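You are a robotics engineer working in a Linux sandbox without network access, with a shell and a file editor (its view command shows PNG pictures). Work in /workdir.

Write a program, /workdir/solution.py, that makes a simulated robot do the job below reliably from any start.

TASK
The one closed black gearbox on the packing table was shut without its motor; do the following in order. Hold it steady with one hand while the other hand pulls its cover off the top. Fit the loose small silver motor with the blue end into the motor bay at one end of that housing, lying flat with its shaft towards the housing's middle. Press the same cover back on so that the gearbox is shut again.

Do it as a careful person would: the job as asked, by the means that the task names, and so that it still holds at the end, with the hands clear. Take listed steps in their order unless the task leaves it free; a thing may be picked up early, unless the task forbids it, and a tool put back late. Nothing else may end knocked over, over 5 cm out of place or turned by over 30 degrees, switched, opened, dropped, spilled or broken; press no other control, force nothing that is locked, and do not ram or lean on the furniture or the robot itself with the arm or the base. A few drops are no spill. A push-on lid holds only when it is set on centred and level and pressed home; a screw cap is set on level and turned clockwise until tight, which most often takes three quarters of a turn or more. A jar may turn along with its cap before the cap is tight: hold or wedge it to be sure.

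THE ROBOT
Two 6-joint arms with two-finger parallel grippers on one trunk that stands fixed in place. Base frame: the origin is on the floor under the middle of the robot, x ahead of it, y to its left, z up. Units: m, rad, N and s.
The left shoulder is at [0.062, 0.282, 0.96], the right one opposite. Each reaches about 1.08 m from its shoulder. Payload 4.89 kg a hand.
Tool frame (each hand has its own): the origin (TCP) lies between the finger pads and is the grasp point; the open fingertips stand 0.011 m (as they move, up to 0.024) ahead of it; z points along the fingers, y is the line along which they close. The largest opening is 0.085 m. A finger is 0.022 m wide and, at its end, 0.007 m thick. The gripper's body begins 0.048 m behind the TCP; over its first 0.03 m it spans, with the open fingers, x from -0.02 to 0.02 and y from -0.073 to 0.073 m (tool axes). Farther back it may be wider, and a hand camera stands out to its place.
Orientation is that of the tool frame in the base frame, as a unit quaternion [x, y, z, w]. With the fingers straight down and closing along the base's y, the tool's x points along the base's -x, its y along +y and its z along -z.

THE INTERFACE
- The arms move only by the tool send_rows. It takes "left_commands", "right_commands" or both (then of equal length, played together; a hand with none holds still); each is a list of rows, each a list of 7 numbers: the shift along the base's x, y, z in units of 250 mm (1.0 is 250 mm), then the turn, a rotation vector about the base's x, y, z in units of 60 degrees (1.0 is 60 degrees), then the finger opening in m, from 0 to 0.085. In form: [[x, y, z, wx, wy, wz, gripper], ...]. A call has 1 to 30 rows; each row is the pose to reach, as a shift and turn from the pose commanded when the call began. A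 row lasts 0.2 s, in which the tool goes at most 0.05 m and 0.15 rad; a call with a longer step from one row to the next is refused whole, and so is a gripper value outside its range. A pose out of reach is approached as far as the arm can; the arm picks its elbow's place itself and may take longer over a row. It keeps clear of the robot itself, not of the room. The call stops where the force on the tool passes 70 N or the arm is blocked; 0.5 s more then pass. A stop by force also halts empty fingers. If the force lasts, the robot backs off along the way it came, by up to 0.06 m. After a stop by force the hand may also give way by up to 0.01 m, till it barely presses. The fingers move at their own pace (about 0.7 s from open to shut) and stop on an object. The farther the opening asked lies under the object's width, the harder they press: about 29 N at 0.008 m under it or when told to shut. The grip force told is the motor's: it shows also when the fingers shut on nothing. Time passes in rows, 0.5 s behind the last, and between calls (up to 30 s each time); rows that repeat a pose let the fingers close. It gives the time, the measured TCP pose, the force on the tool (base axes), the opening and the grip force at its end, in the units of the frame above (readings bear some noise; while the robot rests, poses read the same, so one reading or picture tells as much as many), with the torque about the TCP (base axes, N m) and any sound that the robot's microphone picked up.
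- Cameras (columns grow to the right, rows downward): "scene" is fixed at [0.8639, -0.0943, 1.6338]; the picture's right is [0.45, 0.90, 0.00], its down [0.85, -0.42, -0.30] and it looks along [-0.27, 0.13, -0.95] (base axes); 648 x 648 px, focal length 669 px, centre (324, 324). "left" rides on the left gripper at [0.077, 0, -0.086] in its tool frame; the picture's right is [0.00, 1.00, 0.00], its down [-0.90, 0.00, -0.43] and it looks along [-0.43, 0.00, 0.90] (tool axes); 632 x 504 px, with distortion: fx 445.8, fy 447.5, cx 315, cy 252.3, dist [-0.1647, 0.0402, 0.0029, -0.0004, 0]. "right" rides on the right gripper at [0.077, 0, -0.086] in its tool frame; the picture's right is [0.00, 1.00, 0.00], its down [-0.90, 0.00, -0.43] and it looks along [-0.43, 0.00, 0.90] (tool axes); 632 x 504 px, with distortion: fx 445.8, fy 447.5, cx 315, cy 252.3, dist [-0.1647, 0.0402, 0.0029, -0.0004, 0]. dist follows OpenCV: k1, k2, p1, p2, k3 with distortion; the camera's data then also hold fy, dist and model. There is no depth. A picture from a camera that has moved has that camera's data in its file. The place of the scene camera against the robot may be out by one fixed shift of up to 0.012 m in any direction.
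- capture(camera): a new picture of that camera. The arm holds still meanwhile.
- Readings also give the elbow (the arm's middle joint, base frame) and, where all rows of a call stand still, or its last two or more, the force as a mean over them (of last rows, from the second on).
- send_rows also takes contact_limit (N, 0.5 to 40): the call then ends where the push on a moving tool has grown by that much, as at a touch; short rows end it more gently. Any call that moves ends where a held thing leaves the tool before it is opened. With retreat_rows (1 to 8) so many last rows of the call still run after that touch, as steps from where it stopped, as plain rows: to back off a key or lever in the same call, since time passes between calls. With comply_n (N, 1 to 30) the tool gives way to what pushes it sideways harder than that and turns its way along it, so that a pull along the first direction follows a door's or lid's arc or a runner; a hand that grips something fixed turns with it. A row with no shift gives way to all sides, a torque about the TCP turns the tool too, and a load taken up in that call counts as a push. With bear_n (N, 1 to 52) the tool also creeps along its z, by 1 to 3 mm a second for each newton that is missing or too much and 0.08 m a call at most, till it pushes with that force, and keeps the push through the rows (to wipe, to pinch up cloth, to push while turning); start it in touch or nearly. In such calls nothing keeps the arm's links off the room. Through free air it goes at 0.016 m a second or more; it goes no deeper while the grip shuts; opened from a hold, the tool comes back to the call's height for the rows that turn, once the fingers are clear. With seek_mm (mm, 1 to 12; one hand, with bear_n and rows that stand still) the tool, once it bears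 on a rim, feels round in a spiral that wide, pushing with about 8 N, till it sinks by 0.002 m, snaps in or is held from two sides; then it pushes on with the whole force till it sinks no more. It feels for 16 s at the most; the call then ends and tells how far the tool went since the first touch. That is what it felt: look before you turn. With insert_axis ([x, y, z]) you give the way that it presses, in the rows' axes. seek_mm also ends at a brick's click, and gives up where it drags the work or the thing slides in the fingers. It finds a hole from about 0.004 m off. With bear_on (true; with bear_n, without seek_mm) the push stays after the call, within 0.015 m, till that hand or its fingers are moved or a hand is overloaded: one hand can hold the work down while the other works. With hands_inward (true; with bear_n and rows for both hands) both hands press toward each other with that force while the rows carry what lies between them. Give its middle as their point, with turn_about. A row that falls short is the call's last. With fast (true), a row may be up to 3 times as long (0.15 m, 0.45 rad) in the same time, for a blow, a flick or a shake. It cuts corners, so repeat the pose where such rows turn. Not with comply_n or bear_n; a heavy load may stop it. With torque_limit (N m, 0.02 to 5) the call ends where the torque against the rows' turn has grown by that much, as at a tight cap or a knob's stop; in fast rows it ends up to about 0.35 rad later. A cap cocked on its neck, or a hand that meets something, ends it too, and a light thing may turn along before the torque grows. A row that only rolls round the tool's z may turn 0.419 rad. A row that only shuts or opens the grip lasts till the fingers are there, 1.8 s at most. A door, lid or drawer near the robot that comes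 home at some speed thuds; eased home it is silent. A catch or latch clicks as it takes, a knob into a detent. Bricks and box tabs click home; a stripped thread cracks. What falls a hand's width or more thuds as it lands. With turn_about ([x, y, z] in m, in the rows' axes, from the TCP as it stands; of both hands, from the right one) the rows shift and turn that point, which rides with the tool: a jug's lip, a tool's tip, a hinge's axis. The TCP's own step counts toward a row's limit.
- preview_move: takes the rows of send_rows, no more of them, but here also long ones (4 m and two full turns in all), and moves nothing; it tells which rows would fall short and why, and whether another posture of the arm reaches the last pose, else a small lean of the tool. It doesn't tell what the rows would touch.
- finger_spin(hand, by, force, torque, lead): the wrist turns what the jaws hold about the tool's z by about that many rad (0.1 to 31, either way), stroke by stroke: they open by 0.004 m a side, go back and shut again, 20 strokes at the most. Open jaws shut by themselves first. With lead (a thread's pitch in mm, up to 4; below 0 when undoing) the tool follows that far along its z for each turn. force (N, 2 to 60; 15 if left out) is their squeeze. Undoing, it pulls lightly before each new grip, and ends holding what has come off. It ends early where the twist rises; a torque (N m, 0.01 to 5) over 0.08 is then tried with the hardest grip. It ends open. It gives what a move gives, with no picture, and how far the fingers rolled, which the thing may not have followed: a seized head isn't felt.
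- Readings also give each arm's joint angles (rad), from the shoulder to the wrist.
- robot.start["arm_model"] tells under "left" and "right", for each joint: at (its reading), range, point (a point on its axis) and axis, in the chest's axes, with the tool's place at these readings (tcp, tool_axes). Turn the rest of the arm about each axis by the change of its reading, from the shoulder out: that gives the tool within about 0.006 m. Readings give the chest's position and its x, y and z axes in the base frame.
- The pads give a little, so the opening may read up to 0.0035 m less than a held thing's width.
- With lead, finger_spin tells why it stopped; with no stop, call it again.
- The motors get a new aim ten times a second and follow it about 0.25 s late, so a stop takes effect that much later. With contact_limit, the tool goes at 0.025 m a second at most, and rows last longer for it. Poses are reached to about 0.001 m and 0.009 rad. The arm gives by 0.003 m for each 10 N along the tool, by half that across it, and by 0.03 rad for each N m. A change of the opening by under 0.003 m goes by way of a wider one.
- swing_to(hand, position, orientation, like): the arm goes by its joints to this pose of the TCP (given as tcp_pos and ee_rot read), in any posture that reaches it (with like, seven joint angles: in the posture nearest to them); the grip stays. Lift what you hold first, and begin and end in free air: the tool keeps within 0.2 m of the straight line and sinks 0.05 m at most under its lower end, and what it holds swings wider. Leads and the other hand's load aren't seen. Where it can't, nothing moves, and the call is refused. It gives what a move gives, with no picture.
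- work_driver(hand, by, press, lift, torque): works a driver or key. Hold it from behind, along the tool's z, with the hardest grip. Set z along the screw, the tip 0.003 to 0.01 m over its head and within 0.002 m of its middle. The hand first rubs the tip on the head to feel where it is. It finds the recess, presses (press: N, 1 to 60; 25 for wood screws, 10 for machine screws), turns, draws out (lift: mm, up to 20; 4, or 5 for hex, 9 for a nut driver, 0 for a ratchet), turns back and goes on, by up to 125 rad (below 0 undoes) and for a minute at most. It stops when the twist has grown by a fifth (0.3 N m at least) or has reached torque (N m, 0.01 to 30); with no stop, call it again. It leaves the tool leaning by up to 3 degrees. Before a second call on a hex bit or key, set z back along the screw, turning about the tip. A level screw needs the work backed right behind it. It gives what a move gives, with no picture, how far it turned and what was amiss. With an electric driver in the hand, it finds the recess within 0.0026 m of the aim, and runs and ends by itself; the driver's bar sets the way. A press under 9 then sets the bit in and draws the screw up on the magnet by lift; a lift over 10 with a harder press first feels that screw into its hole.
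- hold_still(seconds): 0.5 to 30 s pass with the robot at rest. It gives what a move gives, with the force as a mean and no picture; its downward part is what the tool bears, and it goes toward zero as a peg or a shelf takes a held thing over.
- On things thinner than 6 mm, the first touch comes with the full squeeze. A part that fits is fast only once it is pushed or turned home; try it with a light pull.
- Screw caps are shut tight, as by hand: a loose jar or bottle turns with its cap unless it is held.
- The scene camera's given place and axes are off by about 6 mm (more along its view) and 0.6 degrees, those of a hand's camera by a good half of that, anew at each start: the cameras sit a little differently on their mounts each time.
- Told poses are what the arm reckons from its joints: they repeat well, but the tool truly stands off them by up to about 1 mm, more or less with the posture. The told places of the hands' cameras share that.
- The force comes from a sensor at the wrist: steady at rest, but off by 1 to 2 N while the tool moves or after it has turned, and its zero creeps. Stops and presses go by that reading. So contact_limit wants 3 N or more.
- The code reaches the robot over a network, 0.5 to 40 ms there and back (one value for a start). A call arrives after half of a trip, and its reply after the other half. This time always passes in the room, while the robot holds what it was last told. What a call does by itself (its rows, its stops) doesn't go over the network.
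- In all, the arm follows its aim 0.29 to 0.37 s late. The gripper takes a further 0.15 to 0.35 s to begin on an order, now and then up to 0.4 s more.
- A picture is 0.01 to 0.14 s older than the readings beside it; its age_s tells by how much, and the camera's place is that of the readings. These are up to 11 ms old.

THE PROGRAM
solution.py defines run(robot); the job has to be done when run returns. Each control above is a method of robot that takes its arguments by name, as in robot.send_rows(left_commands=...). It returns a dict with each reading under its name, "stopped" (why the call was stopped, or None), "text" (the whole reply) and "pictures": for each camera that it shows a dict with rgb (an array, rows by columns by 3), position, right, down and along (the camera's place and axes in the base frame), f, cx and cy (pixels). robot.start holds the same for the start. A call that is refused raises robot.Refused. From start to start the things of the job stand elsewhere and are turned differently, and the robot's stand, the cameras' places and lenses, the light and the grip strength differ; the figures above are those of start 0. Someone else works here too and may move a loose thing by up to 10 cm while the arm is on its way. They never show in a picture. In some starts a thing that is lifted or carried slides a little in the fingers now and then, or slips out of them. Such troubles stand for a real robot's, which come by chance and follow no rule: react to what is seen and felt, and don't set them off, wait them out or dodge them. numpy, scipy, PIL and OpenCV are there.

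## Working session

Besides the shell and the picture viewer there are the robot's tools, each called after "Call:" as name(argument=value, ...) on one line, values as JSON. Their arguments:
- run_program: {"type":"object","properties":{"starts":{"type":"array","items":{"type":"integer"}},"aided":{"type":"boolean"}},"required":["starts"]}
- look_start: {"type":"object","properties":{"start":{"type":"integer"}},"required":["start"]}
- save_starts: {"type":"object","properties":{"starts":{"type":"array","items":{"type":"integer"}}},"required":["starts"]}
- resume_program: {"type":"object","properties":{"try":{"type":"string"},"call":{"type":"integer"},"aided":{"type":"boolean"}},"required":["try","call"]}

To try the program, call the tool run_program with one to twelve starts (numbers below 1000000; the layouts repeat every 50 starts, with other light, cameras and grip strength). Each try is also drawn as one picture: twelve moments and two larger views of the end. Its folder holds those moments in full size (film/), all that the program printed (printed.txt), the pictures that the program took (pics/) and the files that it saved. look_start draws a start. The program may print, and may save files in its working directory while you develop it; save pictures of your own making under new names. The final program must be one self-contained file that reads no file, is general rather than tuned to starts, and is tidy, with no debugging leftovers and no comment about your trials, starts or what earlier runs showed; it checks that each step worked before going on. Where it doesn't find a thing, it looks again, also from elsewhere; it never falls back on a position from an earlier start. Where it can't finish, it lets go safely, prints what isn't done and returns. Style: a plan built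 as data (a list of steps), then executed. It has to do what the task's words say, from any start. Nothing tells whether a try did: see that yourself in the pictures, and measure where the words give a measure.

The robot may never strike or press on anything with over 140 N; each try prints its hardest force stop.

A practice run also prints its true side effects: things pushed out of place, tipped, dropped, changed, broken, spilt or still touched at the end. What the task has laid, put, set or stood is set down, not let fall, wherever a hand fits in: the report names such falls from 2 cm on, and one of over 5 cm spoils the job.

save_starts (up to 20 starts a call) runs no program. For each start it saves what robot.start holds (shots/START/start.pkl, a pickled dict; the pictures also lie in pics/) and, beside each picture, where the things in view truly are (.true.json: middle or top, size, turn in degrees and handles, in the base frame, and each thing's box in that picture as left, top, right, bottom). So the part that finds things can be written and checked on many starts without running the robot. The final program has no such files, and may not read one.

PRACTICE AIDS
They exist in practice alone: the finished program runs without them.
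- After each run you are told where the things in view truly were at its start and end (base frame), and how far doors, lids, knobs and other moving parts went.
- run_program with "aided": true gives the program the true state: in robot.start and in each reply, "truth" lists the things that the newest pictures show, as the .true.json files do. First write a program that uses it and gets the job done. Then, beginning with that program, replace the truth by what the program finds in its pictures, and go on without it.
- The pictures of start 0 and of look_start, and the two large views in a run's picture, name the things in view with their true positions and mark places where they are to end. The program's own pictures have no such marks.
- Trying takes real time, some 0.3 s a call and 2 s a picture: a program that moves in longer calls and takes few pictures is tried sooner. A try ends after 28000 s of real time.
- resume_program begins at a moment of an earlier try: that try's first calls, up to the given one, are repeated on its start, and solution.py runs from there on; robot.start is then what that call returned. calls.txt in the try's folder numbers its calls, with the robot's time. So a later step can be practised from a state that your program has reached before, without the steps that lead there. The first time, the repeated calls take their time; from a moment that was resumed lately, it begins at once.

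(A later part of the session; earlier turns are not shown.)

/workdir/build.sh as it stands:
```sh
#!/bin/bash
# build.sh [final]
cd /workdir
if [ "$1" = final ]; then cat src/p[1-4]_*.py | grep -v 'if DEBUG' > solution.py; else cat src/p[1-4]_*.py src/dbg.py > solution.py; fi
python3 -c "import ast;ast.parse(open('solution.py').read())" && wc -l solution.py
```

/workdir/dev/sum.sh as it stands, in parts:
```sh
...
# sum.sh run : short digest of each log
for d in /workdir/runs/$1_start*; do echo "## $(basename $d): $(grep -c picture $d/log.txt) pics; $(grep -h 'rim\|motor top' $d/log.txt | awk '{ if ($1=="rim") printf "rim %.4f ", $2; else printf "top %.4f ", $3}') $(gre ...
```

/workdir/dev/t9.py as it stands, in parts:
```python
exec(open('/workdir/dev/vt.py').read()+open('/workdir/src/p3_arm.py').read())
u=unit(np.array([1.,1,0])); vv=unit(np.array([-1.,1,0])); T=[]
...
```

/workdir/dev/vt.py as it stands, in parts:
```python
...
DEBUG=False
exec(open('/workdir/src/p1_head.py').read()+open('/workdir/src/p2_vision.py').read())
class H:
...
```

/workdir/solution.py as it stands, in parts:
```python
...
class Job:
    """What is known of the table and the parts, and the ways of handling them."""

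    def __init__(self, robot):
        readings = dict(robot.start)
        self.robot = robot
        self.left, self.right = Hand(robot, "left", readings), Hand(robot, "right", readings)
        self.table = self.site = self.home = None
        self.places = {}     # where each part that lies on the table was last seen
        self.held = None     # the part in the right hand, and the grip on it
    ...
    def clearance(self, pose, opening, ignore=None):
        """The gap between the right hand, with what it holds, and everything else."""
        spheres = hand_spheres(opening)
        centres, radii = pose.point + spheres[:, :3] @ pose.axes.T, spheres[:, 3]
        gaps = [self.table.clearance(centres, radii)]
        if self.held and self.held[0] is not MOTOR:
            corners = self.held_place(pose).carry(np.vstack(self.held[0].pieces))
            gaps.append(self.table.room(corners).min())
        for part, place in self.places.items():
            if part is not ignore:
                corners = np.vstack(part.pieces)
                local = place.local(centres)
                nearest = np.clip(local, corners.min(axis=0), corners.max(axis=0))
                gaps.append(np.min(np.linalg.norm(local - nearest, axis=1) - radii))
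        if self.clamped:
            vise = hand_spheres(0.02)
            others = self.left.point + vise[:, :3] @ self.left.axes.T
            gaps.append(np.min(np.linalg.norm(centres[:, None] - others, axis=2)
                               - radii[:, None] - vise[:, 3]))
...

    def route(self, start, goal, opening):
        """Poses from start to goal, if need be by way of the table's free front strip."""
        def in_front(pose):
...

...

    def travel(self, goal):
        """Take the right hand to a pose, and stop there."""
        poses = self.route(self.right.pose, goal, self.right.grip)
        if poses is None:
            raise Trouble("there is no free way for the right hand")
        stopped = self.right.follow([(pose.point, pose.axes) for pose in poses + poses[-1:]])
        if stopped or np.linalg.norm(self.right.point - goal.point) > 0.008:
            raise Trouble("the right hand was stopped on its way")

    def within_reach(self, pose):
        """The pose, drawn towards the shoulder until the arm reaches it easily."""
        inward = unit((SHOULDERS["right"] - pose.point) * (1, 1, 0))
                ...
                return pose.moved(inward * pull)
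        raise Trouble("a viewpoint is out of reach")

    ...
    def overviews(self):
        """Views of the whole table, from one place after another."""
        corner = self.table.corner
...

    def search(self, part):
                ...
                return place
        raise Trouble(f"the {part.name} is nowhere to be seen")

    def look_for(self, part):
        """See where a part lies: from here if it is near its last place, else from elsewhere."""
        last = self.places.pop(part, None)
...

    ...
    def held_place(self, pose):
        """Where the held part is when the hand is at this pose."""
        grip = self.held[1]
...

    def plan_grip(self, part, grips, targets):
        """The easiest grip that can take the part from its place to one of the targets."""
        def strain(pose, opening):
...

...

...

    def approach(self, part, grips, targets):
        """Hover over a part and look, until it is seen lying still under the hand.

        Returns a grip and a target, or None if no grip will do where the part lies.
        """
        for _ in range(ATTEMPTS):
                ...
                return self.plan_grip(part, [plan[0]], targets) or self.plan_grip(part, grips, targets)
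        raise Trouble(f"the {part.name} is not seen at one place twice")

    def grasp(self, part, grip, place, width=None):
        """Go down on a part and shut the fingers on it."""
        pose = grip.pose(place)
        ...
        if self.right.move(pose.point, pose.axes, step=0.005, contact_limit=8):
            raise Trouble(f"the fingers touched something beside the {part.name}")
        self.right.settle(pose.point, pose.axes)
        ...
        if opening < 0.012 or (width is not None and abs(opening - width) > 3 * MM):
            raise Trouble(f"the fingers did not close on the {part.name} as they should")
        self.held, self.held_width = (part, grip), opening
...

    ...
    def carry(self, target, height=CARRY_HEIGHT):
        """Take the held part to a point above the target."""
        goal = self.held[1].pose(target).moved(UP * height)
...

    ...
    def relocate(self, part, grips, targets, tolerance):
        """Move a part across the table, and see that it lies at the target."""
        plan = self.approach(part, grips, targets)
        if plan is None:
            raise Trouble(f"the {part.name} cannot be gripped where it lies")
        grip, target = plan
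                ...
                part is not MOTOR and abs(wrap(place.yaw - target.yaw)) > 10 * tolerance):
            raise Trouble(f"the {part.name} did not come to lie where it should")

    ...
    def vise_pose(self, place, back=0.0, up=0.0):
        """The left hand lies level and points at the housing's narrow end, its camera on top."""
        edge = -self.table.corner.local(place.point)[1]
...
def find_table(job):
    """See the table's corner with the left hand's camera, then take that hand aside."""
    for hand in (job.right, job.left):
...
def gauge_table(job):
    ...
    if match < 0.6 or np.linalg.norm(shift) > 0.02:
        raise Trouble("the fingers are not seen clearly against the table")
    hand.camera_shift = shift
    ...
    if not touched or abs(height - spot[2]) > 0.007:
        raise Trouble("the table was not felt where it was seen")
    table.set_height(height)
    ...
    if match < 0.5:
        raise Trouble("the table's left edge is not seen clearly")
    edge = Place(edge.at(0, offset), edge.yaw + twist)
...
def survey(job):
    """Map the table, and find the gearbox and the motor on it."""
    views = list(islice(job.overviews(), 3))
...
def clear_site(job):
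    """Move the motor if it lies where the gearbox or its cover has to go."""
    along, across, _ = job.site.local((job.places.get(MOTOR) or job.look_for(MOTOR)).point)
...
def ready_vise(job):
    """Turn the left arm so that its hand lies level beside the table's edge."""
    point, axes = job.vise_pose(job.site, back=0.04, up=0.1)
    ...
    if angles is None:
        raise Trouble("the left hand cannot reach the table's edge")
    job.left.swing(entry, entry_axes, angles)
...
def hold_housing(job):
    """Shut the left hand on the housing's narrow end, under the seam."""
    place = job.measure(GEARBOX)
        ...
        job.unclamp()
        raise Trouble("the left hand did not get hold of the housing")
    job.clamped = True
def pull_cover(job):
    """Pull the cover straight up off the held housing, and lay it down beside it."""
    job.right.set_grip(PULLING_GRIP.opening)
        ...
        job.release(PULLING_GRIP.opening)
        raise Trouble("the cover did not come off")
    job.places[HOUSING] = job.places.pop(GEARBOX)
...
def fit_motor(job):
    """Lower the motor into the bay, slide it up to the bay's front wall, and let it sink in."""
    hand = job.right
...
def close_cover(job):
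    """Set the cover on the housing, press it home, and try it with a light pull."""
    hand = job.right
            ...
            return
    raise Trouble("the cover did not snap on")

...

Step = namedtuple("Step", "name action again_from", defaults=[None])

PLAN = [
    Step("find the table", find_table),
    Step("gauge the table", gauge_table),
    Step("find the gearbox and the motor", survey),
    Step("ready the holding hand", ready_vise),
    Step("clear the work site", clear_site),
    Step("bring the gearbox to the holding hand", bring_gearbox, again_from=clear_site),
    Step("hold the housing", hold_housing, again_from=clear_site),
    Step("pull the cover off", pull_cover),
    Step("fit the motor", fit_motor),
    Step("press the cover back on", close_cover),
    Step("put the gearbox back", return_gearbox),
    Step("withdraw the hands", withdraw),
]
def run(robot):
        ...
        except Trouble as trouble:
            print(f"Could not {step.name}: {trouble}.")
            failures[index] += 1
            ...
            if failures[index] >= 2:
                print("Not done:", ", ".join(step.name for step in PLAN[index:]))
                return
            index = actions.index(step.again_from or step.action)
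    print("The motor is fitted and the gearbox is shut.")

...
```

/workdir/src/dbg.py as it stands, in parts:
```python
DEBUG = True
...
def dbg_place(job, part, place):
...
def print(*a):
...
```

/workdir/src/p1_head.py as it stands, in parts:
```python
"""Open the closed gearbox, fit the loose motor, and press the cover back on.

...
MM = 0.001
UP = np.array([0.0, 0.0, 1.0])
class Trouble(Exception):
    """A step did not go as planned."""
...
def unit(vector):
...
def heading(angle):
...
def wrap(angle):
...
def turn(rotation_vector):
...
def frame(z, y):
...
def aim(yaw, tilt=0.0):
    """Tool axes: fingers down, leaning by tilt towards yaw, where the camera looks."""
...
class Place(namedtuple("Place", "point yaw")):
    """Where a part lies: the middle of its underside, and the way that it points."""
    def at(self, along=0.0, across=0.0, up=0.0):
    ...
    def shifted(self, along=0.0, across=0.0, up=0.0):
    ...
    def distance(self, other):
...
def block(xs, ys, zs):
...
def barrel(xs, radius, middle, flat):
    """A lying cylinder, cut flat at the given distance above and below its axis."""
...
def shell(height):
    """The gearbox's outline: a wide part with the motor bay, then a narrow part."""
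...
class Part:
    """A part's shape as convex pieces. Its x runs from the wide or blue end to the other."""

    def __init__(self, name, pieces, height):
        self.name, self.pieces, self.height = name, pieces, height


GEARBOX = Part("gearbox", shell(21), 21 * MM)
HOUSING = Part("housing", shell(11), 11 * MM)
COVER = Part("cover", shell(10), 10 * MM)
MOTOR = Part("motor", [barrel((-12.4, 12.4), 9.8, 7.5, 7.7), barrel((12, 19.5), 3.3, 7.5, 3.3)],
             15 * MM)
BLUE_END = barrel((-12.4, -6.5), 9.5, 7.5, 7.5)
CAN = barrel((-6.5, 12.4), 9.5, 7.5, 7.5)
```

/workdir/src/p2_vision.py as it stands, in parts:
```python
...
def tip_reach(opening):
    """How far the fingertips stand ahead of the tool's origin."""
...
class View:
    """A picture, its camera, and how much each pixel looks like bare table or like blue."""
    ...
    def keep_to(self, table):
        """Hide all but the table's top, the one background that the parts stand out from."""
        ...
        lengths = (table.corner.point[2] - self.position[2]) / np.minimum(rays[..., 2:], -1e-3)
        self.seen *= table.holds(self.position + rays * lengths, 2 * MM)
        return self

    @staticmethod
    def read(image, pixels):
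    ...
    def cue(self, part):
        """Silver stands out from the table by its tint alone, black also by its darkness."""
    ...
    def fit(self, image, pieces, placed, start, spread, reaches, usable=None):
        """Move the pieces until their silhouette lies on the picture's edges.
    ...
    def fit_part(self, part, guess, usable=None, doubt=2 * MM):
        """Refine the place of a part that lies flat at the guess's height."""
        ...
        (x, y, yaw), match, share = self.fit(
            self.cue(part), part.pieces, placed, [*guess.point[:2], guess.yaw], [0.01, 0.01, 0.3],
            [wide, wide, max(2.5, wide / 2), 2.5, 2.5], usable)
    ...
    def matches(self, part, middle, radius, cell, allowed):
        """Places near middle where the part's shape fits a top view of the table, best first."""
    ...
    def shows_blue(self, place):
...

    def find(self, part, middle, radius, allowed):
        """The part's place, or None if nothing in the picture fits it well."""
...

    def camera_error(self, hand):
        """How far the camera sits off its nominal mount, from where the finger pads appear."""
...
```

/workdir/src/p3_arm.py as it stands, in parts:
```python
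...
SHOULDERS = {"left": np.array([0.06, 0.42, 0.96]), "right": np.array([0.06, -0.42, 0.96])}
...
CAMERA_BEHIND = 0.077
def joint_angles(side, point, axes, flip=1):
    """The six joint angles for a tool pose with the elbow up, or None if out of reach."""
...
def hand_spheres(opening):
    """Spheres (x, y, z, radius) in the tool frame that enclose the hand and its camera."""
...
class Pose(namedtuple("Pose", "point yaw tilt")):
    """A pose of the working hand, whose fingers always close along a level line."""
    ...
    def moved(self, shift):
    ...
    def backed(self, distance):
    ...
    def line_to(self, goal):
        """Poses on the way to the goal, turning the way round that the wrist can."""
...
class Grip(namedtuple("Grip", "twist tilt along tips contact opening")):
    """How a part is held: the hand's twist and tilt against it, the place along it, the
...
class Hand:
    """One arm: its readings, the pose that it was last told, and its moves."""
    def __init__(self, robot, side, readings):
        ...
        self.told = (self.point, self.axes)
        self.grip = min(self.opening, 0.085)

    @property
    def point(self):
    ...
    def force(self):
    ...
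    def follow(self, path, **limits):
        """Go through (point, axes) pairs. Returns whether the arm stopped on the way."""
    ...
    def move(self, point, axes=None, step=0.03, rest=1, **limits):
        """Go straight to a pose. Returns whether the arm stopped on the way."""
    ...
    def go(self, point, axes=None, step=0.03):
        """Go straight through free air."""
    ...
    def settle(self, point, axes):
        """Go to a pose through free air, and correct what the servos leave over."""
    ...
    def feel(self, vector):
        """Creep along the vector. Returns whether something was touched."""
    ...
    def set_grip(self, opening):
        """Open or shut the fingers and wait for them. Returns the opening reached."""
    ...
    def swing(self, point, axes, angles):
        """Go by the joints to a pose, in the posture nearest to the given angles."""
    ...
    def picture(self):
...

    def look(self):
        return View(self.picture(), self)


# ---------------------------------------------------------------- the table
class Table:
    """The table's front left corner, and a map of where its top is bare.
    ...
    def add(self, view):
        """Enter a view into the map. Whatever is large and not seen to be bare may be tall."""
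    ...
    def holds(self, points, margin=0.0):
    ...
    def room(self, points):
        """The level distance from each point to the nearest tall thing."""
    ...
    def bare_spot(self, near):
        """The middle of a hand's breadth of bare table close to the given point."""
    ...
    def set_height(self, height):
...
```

View /tmp/a.png

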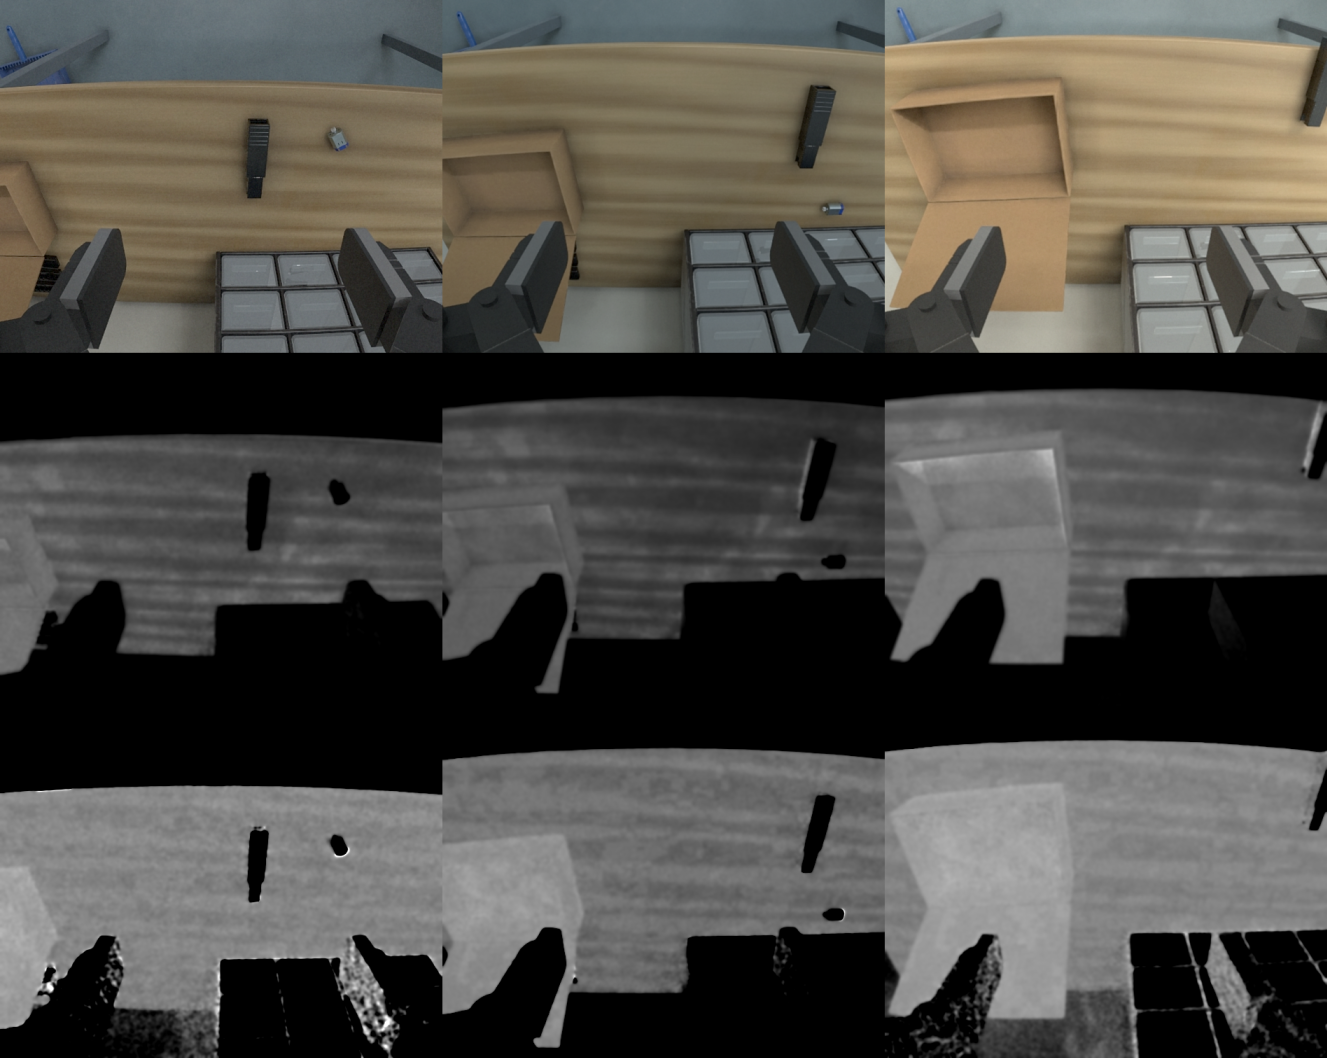

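```bash
cd /workdir && mkdir -p bak && cp -r src bak/src_021 && cat > dev/sub.py <<'E'
def sub(f,a,b,n=1):
    f='/workdir/src/'+f
    s=open(f).read(); assert s.count(a)==n,(f,a,s.count(a)); open(f,'w').write(s.replace(a,b))
E
python3 - <<'E'
import sys; sys.path.insert(0,'dev')
from sub import sub
f='p1_head.py'
sub(f,'''    """A part's shape as convex pieces. Its x runs from the wide or blue end to the other."""

    def __init__(self, name, pieces, height):
        self.name, self.pieces, self.height = name, pieces, height


GEARBOX = Part("gearbox", shell(21), 21 * MM)
HOUSING = Part("housing", shell(11), 11 * MM)
COVER = Part("cover", shell(10), 10 * MM)
MOTOR = Part("motor", [barrel((-12.4, 12.4), 9.8, 7.5, 7.7), barrel((12, 19.5), 3.3, 7.5, 3.3)],
             15 * MM)
''','''    """A part's shape as convex pieces. Its x runs from the wide or blue end to the other.

    The face is what stands out in a picture: of a glossy part whose sides mirror the table,
    only the top.
    """

    def __init__(self, name, pieces, glossy):
        self.name, self.pieces = name, pieces
        self.corners = np.vstack(pieces)
        self.height = self.corners[:, 2].max()
        self.face = [piece[piece[:, 2] > 0] for piece in pieces] if glossy else pieces


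GEARBOX = Part("gearbox", shell(21), glossy=True)
HOUSING = Part("housing", shell(11), glossy=True)
COVER = Part("cover", shell(10), glossy=True)
MOTOR = Part("motor", [barrel((-12.4, 12.4), 9.8, 7.5, 7.7), barrel((12, 19.5), 3.3, 7.5, 3.3)],
             glossy=False)
''')
f='p2_vision.py'
sub(f,'''            self.cue(part), part.pieces, placed,''','''            self.cue(part), part.face, placed,''')
sub(f,'''        self.seen *= table.holds(self.position + rays * lengths, 2 * MM)
        return self
''','''        self.seen *= table.holds(self.position + rays * lengths, 2 * MM)
        return self
''')
a=open('src/p2_vision.py').read()
i=a.index('    def find(self'); j=a.index('    def camera_error')
a=a[:i]+'''    def find(self, part, middle, radius, table, allowed):
        """The part's place, or None if nothing in the picture fits it well."""
        def fit_on_table(guess):
            return self.fit_part(part, guess, lambda points: table.holds(guess.carry(points), 4 * MM),
                                 2 * MM if part is MOTOR else 4 * MM)

        self.keep_to(table)
        for rough, _ in islice(self.matches(part, middle, radius, 2.5 * MM, allowed), 3):
            for guess, likeness in self.matches(part, rough.point, 0.012, 1.0 * MM, allowed):
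                if part is MOTOR:
                    place, match, share = fit_on_table(guess)
                    good = likeness > 0.8 and share > 0.5 and self.shows_blue(place)
                else:
                    fits = [fit_on_table(Place(guess.point, guess.yaw + flip)) for flip in (0.0, np.pi)]
                    place, match, share = max(fits, key=lambda fit: fit[1])
                    good = match > 0.8 and share > 0.65
                if DEBUG: print('   cand', part.name, place.point.round(4), round(np.degrees(place.yaw), 1), 'like %.2f %.2f match %.2f share %.2f' % (_, likeness, match, share), good)
                if good:
                    return place
        return None

    def fit_wide_end(self, part, guess):
        """The place of a gearbox half by its wide part alone, and how well that matches."""
        return self.fit_part(part, guess, lambda points: points[:, 0] < 0.01, 4 * MM)[:2]

    def fit_held(self, part, hand, offset):
        """Where a gearbox half truly hangs in an upright hand that took it at this offset.

        Returns the tool's offset and tilt against the part, and how well that matches.
        """
        def placed(points, values):
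            hanging = points @ turn((0, values[3], values[4])).T + values[:3]
            return hand.point + (hanging - offset) @ aim(0.0) @ hand.axes.T

        values, match, _ = self.fit(self.wood, part.face, placed, np.zeros(5),
                                    [0.01, 0.001, 0.005, 0.2, 0.02], [40, 25, 12, 6, 3, 3],
                                    lambda points: points[:, 0] < -0.015)
        if DEBUG: print('   held', (values * [1000, 1000, 1000, 57.3, 57.3]).round(1), round(match, 2))
        return (offset - values[:3] * (1, 0, 1)) @ turn((0, values[3], 0)), values[3], match

'''+a[j:]
open('src/p2_vision.py','w').write(a)
f='p3_arm.py'
sub(f,'''    def look(self):
        return View(self.picture(), self)
''','''    def look(self):
        self.view = View(self.picture(), self)
        return self.view
''')
sub(f,'''        self.grip = min(self.opening, 0.085)
''','''        self.grip = min(self.opening, 0.085)
        self.view = None
''')
E
cat > src/p4_job.py <<'E'


# ---------------------------------------------------------------- the job

ATTEMPTS = 6
HOVER = 0.05             # the hand waits and looks this far back from a grip
CARRY_HEIGHT = 0.027     # a carried part passes over all the others
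OVERHANG_START = 0.020   # along the gearbox: from here on it stands out over the edge
VISE_TIPS = 0.025        # along the gearbox: how far the holding fingers reach
VISE_TOP = 0.0085        # their upper edge stays under the seam between housing and cover
VISE_BACK = 0.04         # from this far back they are clear of the housing
SEAT = (-0.0418, 0.0, 0.0024)   # the fitted motor's place in the housing

GEARBOX_GRIPS = [Grip(twist, tilt, -0.01, 0.003, 0.012, 0.05)
                 for twist in (0, np.pi) for tilt in np.radians([0, 8, 16, 24, 32])]
LOOSE_COVER_GRIPS = [Grip(twist, tilt, along, 0.0015, 0.008, 0.04)
                     for twist in (0, np.pi) for tilt in np.radians([0, 15, 30])
                     for along in (-0.005, -0.03)]
LOOSE_MOTOR_GRIPS = [Grip(twist, tilt, 0.003 * abs(np.sin(twist)), 0.002, 0.0075,
                          0.038 + 0.016 * abs(np.sin(twist)))
                     for twist in np.radians(np.arange(-180, 180, 10))
                     for tilt in np.radians([0, 10, 20, 30, 35, 40])]
PULLING_GRIP = Grip(0, 0, 0.038, 0.0125, 0.017, 0.045)
FITTING_GRIP = Grip(0, 0, 0.002, 0.0055, 0.0075, 0.04)
LIFTING_OUT_GRIP = Grip(0, 0, -0.002, 0.0095, 0.011, 0.04)
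CLOSING_GRIP = Grip(0, 0, 0.0, 0.0015, 0.006, 0.047)

Hold = namedtuple("Hold", "part grip width origin")


class Job:
    """What is known of the table and the parts, and the ways of handling them."""

    def __init__(self, robot):
        readings = dict(robot.start)
        self.left, self.right = Hand(robot, "left", readings), Hand(robot, "right", readings)
        self.table = None
        self.site = None     # where the gearbox is worked on
        self.home = None     # where it stood before
        self.places = {}     # where each part that lies on the table was last seen
        self.held = None     # what the right hand holds
        self.motor_fitted = False
        self.mishaps = 0

    @property
    def clamped(self):
        """The housing counts as a part of its own while the left hand holds it."""
        return HOUSING in self.places

    # ---- keeping clear of things

    def clearance(self, pose, opening, ignore=None):
        """The gap between the right hand, with what it holds, and everything else."""
        spheres = hand_spheres(opening)
        centres, radii = pose.point + spheres[:, :3] @ pose.axes.T, spheres[:, 3]
        gaps = [self.table.clearance(centres, radii)]
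        if self.held and self.held.part is not MOTOR:
            corners = self.held_place(pose).carry(self.held.part.corners)
            gaps.append(self.table.clearance(corners, 0.0))
        for part, place in self.places.items():
            if part is not ignore:
                local = place.local(centres)
                nearest = np.clip(local, part.corners.min(axis=0), part.corners.max(axis=0))
                gaps.append(np.min(np.linalg.norm(local - nearest, axis=1) - radii))
        if self.site is not None:
            vise = hand_spheres(self.left.opening)
            others = self.left.point + vise[:, :3] @ self.left.axes.T
            gaps.append(np.min(np.linalg.norm(centres[:, None] - others, axis=2)
                               - radii[:, None] - vise[:, 3]))
        return min(gaps)

    def route(self, start, goal, opening):
        """Poses from start to goal, if need be by way of the table's free front strip."""
        def in_front(pose):
            depth = self.table.corner.local(pose.point)[0]
            return pose.moved(-heading(self.table.corner.yaw) * max(depth - 0.1, 0.0))

        ends = min(self.clearance(start, opening), self.clearance(goal, opening))
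        best, best_gap = None, min(ends - MM, 0.002)
        for vias in ([], [in_front(start)], [in_front(goal)], [in_front(start), in_front(goal)]):
            legs = [a.line_to(b) for a, b in zip([start] + vias, vias + [goal])]
            if None not in legs:
                poses = sum(legs, [])
                gap = min(self.clearance(pose, opening) for pose in poses)
                if gap > min(ends - MM, 0.02):
                    return poses
                if gap > best_gap:
                    best, best_gap = poses, gap
        return best

    def travel(self, goal):
        """Take the right hand to a pose, and stop there."""
        poses = self.route(self.right.pose, goal, self.right.grip)
        if poses is None:
            raise Trouble("there is no free way for the right hand")
        stopped = self.right.follow([(pose.point, pose.axes) for pose in poses + poses[-1:]])
        self.check_hold()
        if stopped or np.linalg.norm(self.right.point - goal.point) > 0.008:
            raise Trouble("the right hand was stopped on its way")

    def rise(self, height):
        """Go straight up until the right hand is this high over the table."""
        missing = self.table.corner.point[2] + height - self.right.told[0][2]
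        if missing > 0:
            self.travel(self.right.pose.moved(UP * missing))

    def within_reach(self, pose):
        """The pose, drawn towards the shoulder until the arm reaches it easily."""
        inward = unit((SHOULDERS["right"] - pose.point) * (1, 1, 0))
        for pull in np.arange(0, 0.3, 0.01):
            joints = pose.moved(inward * pull).joints
            if joints is not None and joints[2] > 0.35:
                return pose.moved(inward * pull)
        raise Trouble("a viewpoint is out of reach")

    # ---- finding the parts

    def spot(self, view, part, middle, radius):
        """Find a part in a view, on the open table and apart from the held housing."""
        def allowed(points):
            mask = self.table.holds(points) & (self.table.room(points) > 0)
            mask &= np.linalg.norm((points - SHOULDERS["right"])[..., :2], axis=-1) < 1.12
            if self.clamped:
                mask &= np.abs(self.places[HOUSING].local(points)[..., :2] / (0.065, 0.018)).max(axis=-1) > 1
            return mask

        return view.find(part, middle, radius, self.table, allowed)

    def overviews(self):
        """Views of the whole table, from one place after another."""
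        corner = self.table.corner
        self.right.set_grip(0.085)
        for depth, across in ((0.02, -0.2), (0.02, -0.45), (0.02, -0.68),
                              (0.1, -0.55), (0.1, -0.32), (0.1, -0.1)):
            self.travel(self.within_reach(Pose(corner.at(depth, across, 0.3), corner.yaw, 0.15)))
            view = self.right.look()
            self.table.add(view)
            yield view, corner.at(0.2, across)

    def search(self, part):
        for view, middle in self.overviews():
            place = self.spot(view, part, middle, 0.35)
            if place is not None:
                return place
        raise Trouble(f"the {part.name} is nowhere to be seen")

    def look_for(self, part):
        """See where a part lies: from here if it is near its last place, else from elsewhere."""
        last = self.places.pop(part, None)
        place = None
        if last is not None:
            place = self.spot(self.right.look(), part, last.point, 0.13)
        self.places[part] = place or self.search(part)
        if DEBUG: dbg_place(self, part, self.places[part])
        return self.places[part]

    def look_down_on(self, place):
        """A view from straight above the wide end of a gearbox half."""
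        wide_end = GEARBOX.corners[:, 0].min()
        self.travel(Pose(place.at(wide_end + CAMERA_BEHIND, 0, 0.065), place.yaw, 0))
        return self.right.look().keep_to(self.table)

    def measure(self, part):
        """The exact place of the gearbox or of one of its halves."""
        for _ in range(3):
            guess = self.places[part]
            place, match = self.look_down_on(guess).fit_wide_end(part, guess)
            if DEBUG: print('   measure', part.name, round(match, 2)); dbg_place(self, part, place)
            if match < 0.7:
                break
            self.places[part] = place
            if place.distance(guess) < 2.5 * MM:
                return place
        raise Trouble(f"the {part.name} is not seen where it was")

    # ---- picking and placing

    def held_place(self, pose):
        """Where the held part is when the hand is at this pose."""
        upright = Place(np.zeros(3), pose.yaw - self.held.grip.twist)
        return Place(pose.point - self.held.grip.pose(upright).point, upright.yaw)

    def plan_grip(self, part, grips, targets):
        """The easiest grip that can take the part from its place to one of the targets."""
        def strain(pose, opening):
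            joints = [pose.joints, pose.backed(HOVER).joints, pose.moved(UP * CARRY_HEIGHT).joints]
            gap = min(self.clearance(at, opening, part) for at in (pose, pose.backed(HOVER)))
            if gap < 3 * MM or any(q is None for q in joints):
                return np.inf
            return 1.5 * max(0, 0.5 - joints[0][2]) + 40 * max(0, 0.015 - gap)

        def cost(grip):
            skew = abs(wrap(4 * grip.twist)) / 4
            awkward = grip.tilt + 2 * skew + 0.6 * abs(np.sin(grip.twist)) + 0.02 * abs(grip.twist)
            return awkward + strain(grip.pose(self.places[part]), grip.opening)

        for effort, grip in sorted((cost(grip), grip) for grip in grips):
            if effort == np.inf:
                break
            start = grip.pose(self.places[part]).moved(UP * CARRY_HEIGHT)
            for target in targets:
                goal = grip.pose(target)
                if strain(goal, grip.opening) < 0.5 and self.route(
                        start, goal.moved(UP * CARRY_HEIGHT), grip.opening):
                    return grip, target
        return None

    def approach(self, part, grips, targets):
        """Hover over a part and look, until it is seen lying still under the hand.

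        Returns a grip and a target, or None if no grip will do where the part lies.
        """
        for _ in range(ATTEMPTS):
            if part not in self.places:
                self.look_for(part)
            expected, plan = self.places[part], self.plan_grip(part, grips, targets)
            if plan is None:
                return None
            self.right.set_grip(plan[0].opening)
            self.travel(plan[0].pose(expected).backed(HOVER))
            hovering = self.right.point
            seen = self.look_for(part)
            if (seen.distance(expected) < 0.01 and abs(wrap(seen.yaw - expected.yaw)) < 0.2
                    and np.linalg.norm(self.right.point - hovering) < MM):
                return self.plan_grip(part, [plan[0]], targets) or self.plan_grip(part, grips, targets)
        raise Trouble(f"the {part.name} is not seen at one place twice")

    def grasp(self, part, grip, place, width=None):
        """Go down on a part and shut the fingers on it."""
        pose = grip.pose(place)
        self.right.set_grip(grip.opening)
        self.travel(pose.backed(HOVER * 0.7))
        if self.right.move(pose.point, pose.axes, step=0.005, contact_limit=8):
            raise Trouble(f"the fingers touched something beside the {part.name}")
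        self.right.settle(pose.point, pose.axes)
        opening = self.right.set_grip(0.0)
        if DEBUG: print('   grasp', part.name, np.round(grip, 3), opening, 'err', (self.right.point - pose.point).round(4))
        if opening < 0.012 or (width is not None and abs(opening - width) > 3 * MM):
            raise Trouble(f"the fingers did not close on the {part.name} as they should")
        self.held = Hold(part, grip, opening, place)
        self.places.pop(part, None)

    def check_hold(self):
        if self.held and self.right.opening < 0.012:
            raise Trouble(f"the {self.held.part.name} slipped out of the fingers")

    def carry(self, target):
        """Take the held part to a point above the target."""
        goal = self.held.grip.pose(target)
        self.rise(goal.point[2] - target.point[2] + CARRY_HEIGHT)
        if DEBUG: dbg_fault(self, target)
        self.travel(goal.moved(UP * CARRY_HEIGHT))

    def set_down(self, expect_room=True):
        """Lower the held part until something bears it, let go, and draw back."""
        def height():
            pose = self.right.pose._replace(point=self.right.point)
            return self.table.corner.local(self.held_place(pose).point)[2]

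        if not self.right.shift(-UP * (height() - 2 * MM), step=0.004, rest=0, contact_limit=5):
            self.right.feel(-UP * 5 * MM)
        if DEBUG: print('   down', self.held.part.name, round(height() * 1000, 1))
        self.check_hold()
        if expect_room and height() > 0.009:
            self.places.pop(MOTOR, None)
            raise Trouble(f"something lies where the {self.held.part.name} was to go")
        self.release()

    def release(self, opening=None):
        """Open the fingers, note that what they held lies under them, and draw back."""
        if self.held:
            place = self.held_place(self.right.pose)
            self.places[self.held.part] = place.shifted(up=-self.table.corner.local(place.point)[2])
            opening, self.held = opening or self.held.grip.opening, None
        self.right.set_grip(opening)
        pose = self.right.pose
        height = self.table.corner.local(pose.point)[2]
        self.right.go(pose.backed(np.clip(0.085 - height, 0.0, HOVER)).point, step=0.015)

    def recover(self):
        """After a mishap: take back what is still held, and get the open hand up and clear."""
        if self.held and self.right.set_grip(0.0) > 0.012:
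            self.carry(self.held.origin)
            self.set_down(expect_room=False)
        elif self.table is not None:
            self.release(max(self.right.grip, 0.04))

    def let_go(self):
        """Put down what is held where it is, and open both hands."""
        if self.held and self.right.opening > 0.012:
            self.set_down(expect_room=False)
        self.right.set_grip(max(self.right.grip, 0.04))
        if self.clamped:
            self.unclamp()

    def relocate(self, part, grips, targets, tolerance):
        """Move a part across the table, and see that it lies at the target."""
        plan = self.approach(part, grips, targets)
        if plan is None:
            raise Trouble(f"the {part.name} cannot be gripped where it lies")
        grip, target = plan
        self.grasp(part, grip, self.places[part], None if part is MOTOR else 0.026)
        if part is GEARBOX and self.home is None:
            self.home = self.held.origin
        self.carry(target)
        self.right.settle(*self.right.told)
        self.set_down()
        place = self.look_for(part)
        if place.distance(target) > tolerance or (
                part is not MOTOR and abs(wrap(place.yaw - target.yaw)) > 10 * tolerance):
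            raise Trouble(f"the {part.name} did not come to lie where it should")

    def free_spots(self, part):
        """Places near the work site where a part is easy to grip, the handiest first."""
        corner = self.table.corner
        spots = [corner.at(depth, across)
                 for across in (-0.21, -0.25, -0.29, -0.33, -0.37) for depth in (0.14, 0.1, 0.18)]
        others = [place for other, place in self.places.items() if other is not part]
        free = [spot for spot in spots
                if all(np.abs(place.local(spot)[:2] / (0.125, 0.08)).max() > 1 for place in others)]
        twists = np.radians([0, -30, 30, -60, -90, 60, -120, -150, 90, 180, 120, 150])
        return [Place(spot, self.site.yaw + twist) for spot in free[:3] for twist in twists]

    def stage(self, part):
        grips = LOOSE_MOTOR_GRIPS if part is MOTOR else LOOSE_COVER_GRIPS
        self.relocate(part, grips, self.free_spots(part), 0.04)

    def fetch(self, part, grip, target, width):
        """Pick a part up with the given grip, if need be by way of a handier place."""
        if self.approach(part, [grip], [target]) is None:
            self.stage(part)
            if self.approach(part, [grip], [target]) is None:
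                raise Trouble(f"the {part.name} cannot be gripped as it has to be")
        self.grasp(part, grip, self.places[part], width)

    # ---- the holding hand

    def vise_pose(self, place, back=0.0, up=0.0):
        """The left hand lies level and points at the housing's narrow end, its camera on top."""
        edge = -self.table.corner.local(place.point)[1]
        tips = max(VISE_TIPS, edge + 4 * MM)
        ahead = heading(place.yaw)
        return (place.at(tips + tip_reach(0) + back, 0, VISE_TOP - 0.011 + up),
                frame(-ahead, np.cross(UP, ahead)))

    def unclamp(self):
        self.left.set_grip(0.045)
        if self.clamped:
            self.places[GEARBOX] = self.places.pop(HOUSING)
        self.left.go(*self.vise_pose(self.site, back=VISE_BACK), step=0.01)


def find_table(job):
    """See the table's corner with the left hand's camera, then take that hand aside."""
    for hand in (job.right, job.left):
        hand.go(np.append(hand.point[:2], 1.15))
    lookouts = [(0.52, 0.22, 1.15), (0.44, 0.28, 1.22), (0.58, 0.14, 1.2)]
    job.left.go(np.array(lookouts[job.mishaps % len(lookouts)]), aim(0.0))
    table = Table(job.left.look())
    job.left.go(table.corner.at(0.2, 0.15, 0.35))
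    job.table = table


def gauge_table(job):
    """Find the right camera's true mount, and feel the table's height."""
    table, hand = job.table, job.right
    yaw = table.corner.yaw + np.pi / 2
    spot = table.bare_spot(table.corner.at(0.13, -0.14 - 0.07 * (job.mishaps % 3)))
    hand.set_grip(0.085)
    job.travel(job.within_reach(Pose(spot + UP * 0.2, yaw, 0)))
    job.travel(Pose(spot + UP * 0.05, yaw, 0))
    shift, match = View(hand.picture()).camera_error(hand)
    if DEBUG: print('   camera', shift * 1000, match)
    if match < 0.6 or np.linalg.norm(shift) > 0.02:
        raise Trouble("the fingers are not seen clearly against the table")
    hand.camera_shift = shift

    hand.set_grip(0.0)
    hand.go(spot + UP * (tip_reach(0) + 0.018))
    touched = hand.feel(-UP * 0.03)
    height = hand.point[2] - tip_reach(0)
    hand.go(spot + UP * 0.08)
    if DEBUG: print('   height', height)
    if not touched or abs(height - spot[2]) > 0.007:
        raise Trouble("the table was not felt where it was seen")
    table.set_height(height)


def choose_site(job):
    """Sight the table's left edge from close by, at a place that both arms reach well."""
    table = job.table
    depth = np.clip(0.585 - table.corner.point @ heading(table.corner.yaw), 0.14, 0.24)
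    edge = table.corner.shifted(depth)
    job.right.set_grip(0.085)
    job.travel(Pose(edge.at(0, -0.03, 0.08 + 0.02 * (job.mishaps % 3)), edge.yaw + np.pi / 2, 0))
    view = job.right.look()
    (offset, twist), match, _ = view.fit(
        view.wood, [block((-70, 70), (0, 60), (0,))],
        lambda points, values: Place(edge.at(0, values[0]), edge.yaw + values[1]).carry(points),
        [0, 0], [0.02, 0.05], [40, 20, 8, 3, 3], lambda points: points[:, 1] < 0.1 * MM)
    if DEBUG: print('   edge', offset, np.degrees(edge.yaw + twist), match, edge.at(0, offset) @ heading(np.pi * .75))
    if match < 0.5:
        raise Trouble("the table's left edge is not seen clearly")
    edge = Place(edge.at(0, offset), edge.yaw + twist)
    table.corner = edge.shifted(-depth)
    job.site = Place(edge.at(0, -OVERHANG_START), edge.yaw + np.pi / 2)


def survey(job):
    """Map the table, and find the gearbox and the motor on it."""
    views = list(islice(job.overviews(), 3))
    for part in (GEARBOX, MOTOR):
        sightings = (job.spot(view, part, middle, 0.3) for view, middle in views)
        job.places[part] = next(filter(None, sightings), None) or job.search(part)
        if DEBUG: dbg_place(job, part, job.places[part])


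def ready_vise(job):
    """Turn the left arm so that its hand lies level beside the table's edge."""
    point, axes = job.vise_pose(job.site, back=VISE_BACK, up=0.1)
    entry, entry_axes = point + heading(job.table.corner.yaw) * 0.08, turn(UP * 0.5) @ axes
    angles = joint_angles("left", entry, entry_axes, flip=-1)
    if angles is None:
        raise Trouble("the left hand cannot reach the table's edge")
    job.left.swing(entry, entry_axes, angles)
    job.left.set_grip(0.045)
    job.left.go(point, axes)
    job.left.go(point - UP * 0.1)


def clear_site(job):
    """Move the motor if it lies where the gearbox or its cover has to go."""
    if job.motor_fitted:
        return
    along, across, _ = job.site.local((job.places.get(MOTOR) or job.look_for(MOTOR)).point)
    if along > -0.15 and -0.08 < across < 0.14:
        job.stage(MOTOR)


def bring_gearbox(job):
    if not job.clamped:
        job.relocate(GEARBOX, GEARBOX_GRIPS, [job.site], 0.007)


def hold_housing(job):
    """Shut the left hand on the housing's narrow end, under the seam."""
    if job.clamped:
        return
    place = job.measure(GEARBOX)
    job.left.go(*job.vise_pose(place, back=VISE_BACK))
    point, axes = job.vise_pose(place)
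    blocked = job.left.move(point, axes, step=0.005, contact_limit=6)
    if not blocked:
        job.left.settle(point, axes)
    if blocked or abs(job.left.set_grip(0.0) - 0.02) > 2.5 * MM:
        job.unclamp()
        raise Trouble("the left hand did not get hold of the housing")
    job.places[HOUSING] = job.places.pop(GEARBOX)


def pull_cover(job):
    """Pull the cover straight up off the held housing, and lay it down beside it."""
    hand, housing = job.right, job.places[HOUSING]
    hand.set_grip(PULLING_GRIP.opening)
    view = job.look_down_on(housing)
    if DEBUG: print('   open?', view.fit_wide_end(HOUSING, housing)[1], view.fit_wide_end(GEARBOX, housing)[1])
    if view.fit_wide_end(HOUSING, housing)[1] > max(0.8, view.fit_wide_end(GEARBOX, housing)[1]):
        return
    job.grasp(COVER, PULLING_GRIP, housing, 0.02)
    resting = job.left.force[2]
    hand.shift(UP * 0.02, step=0.002, rest=2, contact_limit=35)
    if DEBUG: print('   pull', job.left.force, hand.force, job.left.opening, hand.opening)
    job.check_hold()
    if job.left.opening < 0.015:
        job.unclamp()
        job.places.pop(GEARBOX)
        job.held = job.held._replace(part=GEARBOX)
        raise Trouble("the housing slipped out of the left hand")
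    if job.left.force[2] - resting > 4:
        hand.move(PULLING_GRIP.pose(housing).point, step=0.004)
        job.release()
        raise Trouble("the cover did not come off")
    job.held = job.held._replace(grip=PULLING_GRIP._replace(tips=PULLING_GRIP.tips - HOUSING.height))
    job.carry(housing.shifted(-0.048, 0.065))
    job.set_down()
    job.look_for(COVER)


def insert_motor(job):
    """Lower the motor into the bay, slide it up to the bay's front wall, and let it sink in."""
    hand = job.right
    housing = job.measure(HOUSING)
    if hand.view.shows_blue(housing.shifted(*SEAT)):
        return
    entry = housing.shifted(SEAT[0] - 3.5 * MM)
    job.fetch(MOTOR, FITTING_GRIP, entry.shifted(up=0.015), 0.0195)
    job.carry(entry)
    above = FITTING_GRIP.pose(entry).moved(UP * (HOUSING.height + 3 * MM))
    hand.settle(above.point, above.axes)
    hand.feel(-UP * 0.012)
    job.check_hold()
    if DEBUG: print('   rim', housing.local(hand.point)[2] - tip_reach(0), housing.local(hand.point), hand.opening)
    if housing.local(hand.point)[2] - tip_reach(0) > HOUSING.height + 1.5 * MM:
        raise Trouble("the motor does not go down into the bay")
    hand.shift(UP * 0.9 * MM, rest=2)
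    ahead = heading(housing.yaw)
    resting = job.left.force @ ahead
    for _ in range(14):
        hand.shift(ahead * 0.8 * MM, rest=2)
        if DEBUG: print('   slide', (housing.local(hand.point) * 1000).round(1), round(job.left.force @ ahead - resting, 1))
        if job.left.force @ ahead - resting > 1.4:
            job.release(0.03)
            return
    raise Trouble("the bay's front wall was not felt")


def motor_lies_flat(job, housing):
    """Feel with the shut fingertips whether the motor's top is as low as it should be."""
    hand = job.right
    hand.set_grip(0.0)
    job.travel(Pose(housing.at(SEAT[0], 0, tip_reach(0) + 0.035), housing.yaw, 0))
    if not hand.shift(-UP * 0.011, step=0.005, contact_limit=5):
        hand.feel(-UP * 0.012)
    top = housing.local(hand.point)[2] - tip_reach(0)
    hand.go(hand.told[0] + UP * 0.025)
    if DEBUG: print('   motor top', top)
    return abs(top - SEAT[2] - 0.0148) < 1.2 * MM


def seat_motor(job):
    """See and feel that the motor lies flat in the bay; else push it home, or take it out."""
    hand = job.right
    housing = job.measure(HOUSING)
    seat = housing.shifted(*SEAT)
    if not hand.view.shows_blue(seat):
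        raise Trouble("the motor's blue end is not seen in the bay")
    job.places.pop(MOTOR, None)
    job.motor_fitted = motor_lies_flat(job, housing)
    if not job.motor_fitted:
        behind = housing.at(SEAT[0] - 0.038, 0, tip_reach(0) + HOUSING.height + 1.5 * MM)
        hand.go(behind + UP * 0.025)
        hand.settle(behind, aim(housing.yaw))
        hand.feel(heading(housing.yaw) * 0.016)
        hand.go(behind + UP * 0.025, step=0.01)
        job.motor_fitted = motor_lies_flat(job, housing)
    if not job.motor_fitted:
        job.grasp(MOTOR, LIFTING_OUT_GRIP, seat)
        job.carry(job.free_spots(MOTOR)[0])
        job.set_down(expect_room=False)
        raise Trouble("the motor did not lie flat in the bay")


def close_cover(job):
    """Set the cover on the housing, press it home, and try it with a light pull."""
    hand = job.right
    housing = job.measure(HOUSING)
    rim = housing.shifted(up=HOUSING.height)
    job.fetch(COVER, CLOSING_GRIP, rim.shifted(up=0.015), 0.026)
    offset = CLOSING_GRIP.pose(Place(np.zeros(3), 0.0)).point
    for nudge in np.array([0.0, 1.2, -1.2, 2.4, -2.4]) * MM:
        job.carry(housing.shifted(-0.015))
        true_offset, tilt, match = hand.look().fit_held(COVER, hand, offset)
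        if match < 0.7:
            raise Trouble("the cover is not seen clearly in the fingers")
        home = rim.shifted(nudge).carry(true_offset)
        hand.settle(home + UP * 0.009, aim(housing.yaw, tilt))
        resting = job.left.force[2]
        hand.move(home - UP * 0.007, step=0.002, rest=2, contact_limit=25)
        if DEBUG: print('   press', nudge * 1000, ((hand.point - home) * 1000).round(1), hand.force)
        hand.move(home + UP * 0.0035, step=0.003, rest=2)
        if DEBUG: print('   tug', job.left.force[2] - resting, hand.force)
        job.check_hold()
        if job.left.force[2] - resting > 2.2:
            hand.move(home)
            job.release()
            job.places.pop(COVER)
            return
    raise Trouble("the cover did not snap on")


def return_gearbox(job):
    job.unclamp()
    job.relocate(GEARBOX, GEARBOX_GRIPS, [job.home], 0.01)


def withdraw(job):
    job.travel(job.right.pose.backed(0.08))


Step = namedtuple("Step", "name action again_from", defaults=[None])

PLAN = [
    Step("find the table", find_table),
    Step("gauge the table", gauge_table),
    Step("choose the work site", choose_site),
    Step("find the gearbox and the motor", survey),
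    Step("ready the holding hand", ready_vise),
    Step("clear the work site", clear_site),
    Step("bring the gearbox to the holding hand", bring_gearbox, again_from=clear_site),
    Step("hold the housing", hold_housing, again_from=clear_site),
    Step("pull the cover off", pull_cover, again_from=clear_site),
    Step("put the motor into its bay", insert_motor, again_from=pull_cover),
    Step("seat the motor", seat_motor, again_from=insert_motor),
    Step("press the cover back on", close_cover, again_from=pull_cover),
    Step("put the gearbox back", return_gearbox),
    Step("withdraw the hand", withdraw),
]


def run(robot):
    job = Job(robot)
    actions = [step.action for step in PLAN]
    failures = [0] * len(PLAN)
    index, upset = 0, False
    while index < len(PLAN) and max(failures) < ATTEMPTS:
        step = PLAN[index]
        if DEBUG: print('==', step.name, job.right.readings['time'])
        try:
            if upset:
                job.recover()
            step.action(job)
            index, upset = index + 1, False
        except (Trouble, robot.Refused) as trouble:
            print(f"Could not {step.name}: {trouble}.")
            failures[index] += 1
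            job.mishaps += 1
            index, upset = actions.index(step.again_from or step.action), True
    if index == len(PLAN):
        print("The motor is fitted and the gearbox is shut.")
        return
    try:
        job.let_go()
    except (Trouble, robot.Refused) as trouble:
        print(f"Could not let go cleanly: {trouble}.")
    print("Not done:", ", ".join(step.name for step in PLAN[np.argmax(failures):]) + ".")
E
cat >> src/dbg.py <<'E'

FAULTS = {}
CARRIES = [0]
def dbg_fault(job, target):
    CARRIES[0] += 1
    f = FAULTS.get(CARRIES[0])
    print('   carry', CARRIES[0], job.held.part.name)
    if f: f(job, target)
E
./build.sh
```

```text
1327 solution.py
```

```bash
cd /workdir && python3 - <<'E'
import sys; sys.path.insert(0,'dev')
from sub import sub
f='p4_job.py'
sub(f,"PULLING_GRIP = Grip(0, 0, 0.038, 0.0125, 0.017, 0.045)","PULLING_GRIP = Grip(0, 0, 0.038, 0.0015, 0.006, 0.045)")
sub(f,"    job.grasp(COVER, PULLING_GRIP, housing, 0.02)\n","    rim = housing.shifted(up=HOUSING.height)\n    job.grasp(COVER, PULLING_GRIP, rim, 0.02)\n")
sub(f,"        hand.move(PULLING_GRIP.pose(housing).point, step=0.004)\n","        hand.move(PULLING_GRIP.pose(rim).point, step=0.004)\n")
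sub(f,"    job.held = job.held._replace(grip=PULLING_GRIP._replace(tips=PULLING_GRIP.tips - HOUSING.height))\n","")
sub(f,'''        if self.site is not None:
            vise = hand_spheres(self.left.opening)
            others = self.left.point + vise[:, :3] @ self.left.axes.T
            gaps.append(np.min(np.linalg.norm(centres[:, None] - others, axis=2)
                               - radii[:, None] - vise[:, 3]))
''','''        vise = hand_spheres(self.left.opening)
        others = self.left.point + vise[:, :3] @ self.left.axes.T
        gaps.append(np.min(np.linalg.norm(centres[:, None] - others, axis=2)
                           - radii[:, None] - vise[:, 3]))
''')
sub(f,'''    if not hand.view.shows_blue(seat):
        raise Trouble("the motor's blue end is not seen in the bay")
    job.places.pop(MOTOR, None)
''','''    job.places.pop(MOTOR, None)
    if not hand.view.shows_blue(seat):
        raise Trouble("the motor's blue end is not seen in the bay")
''')
sub(f,'''        if plan is None:
            raise Trouble(f"the {part.name} cannot be gripped where it lies")''','''        if plan is None:
            del self.places[part]
            raise Trouble(f"the {part.name} cannot be gripped where it lies")''')
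sub('p2_vision.py',"                if good:\n","                if good and allowed(place.point[None]):\n")
E
./build.sh; cp -r src bak/src_022
```

```text
1327 solution.py
```

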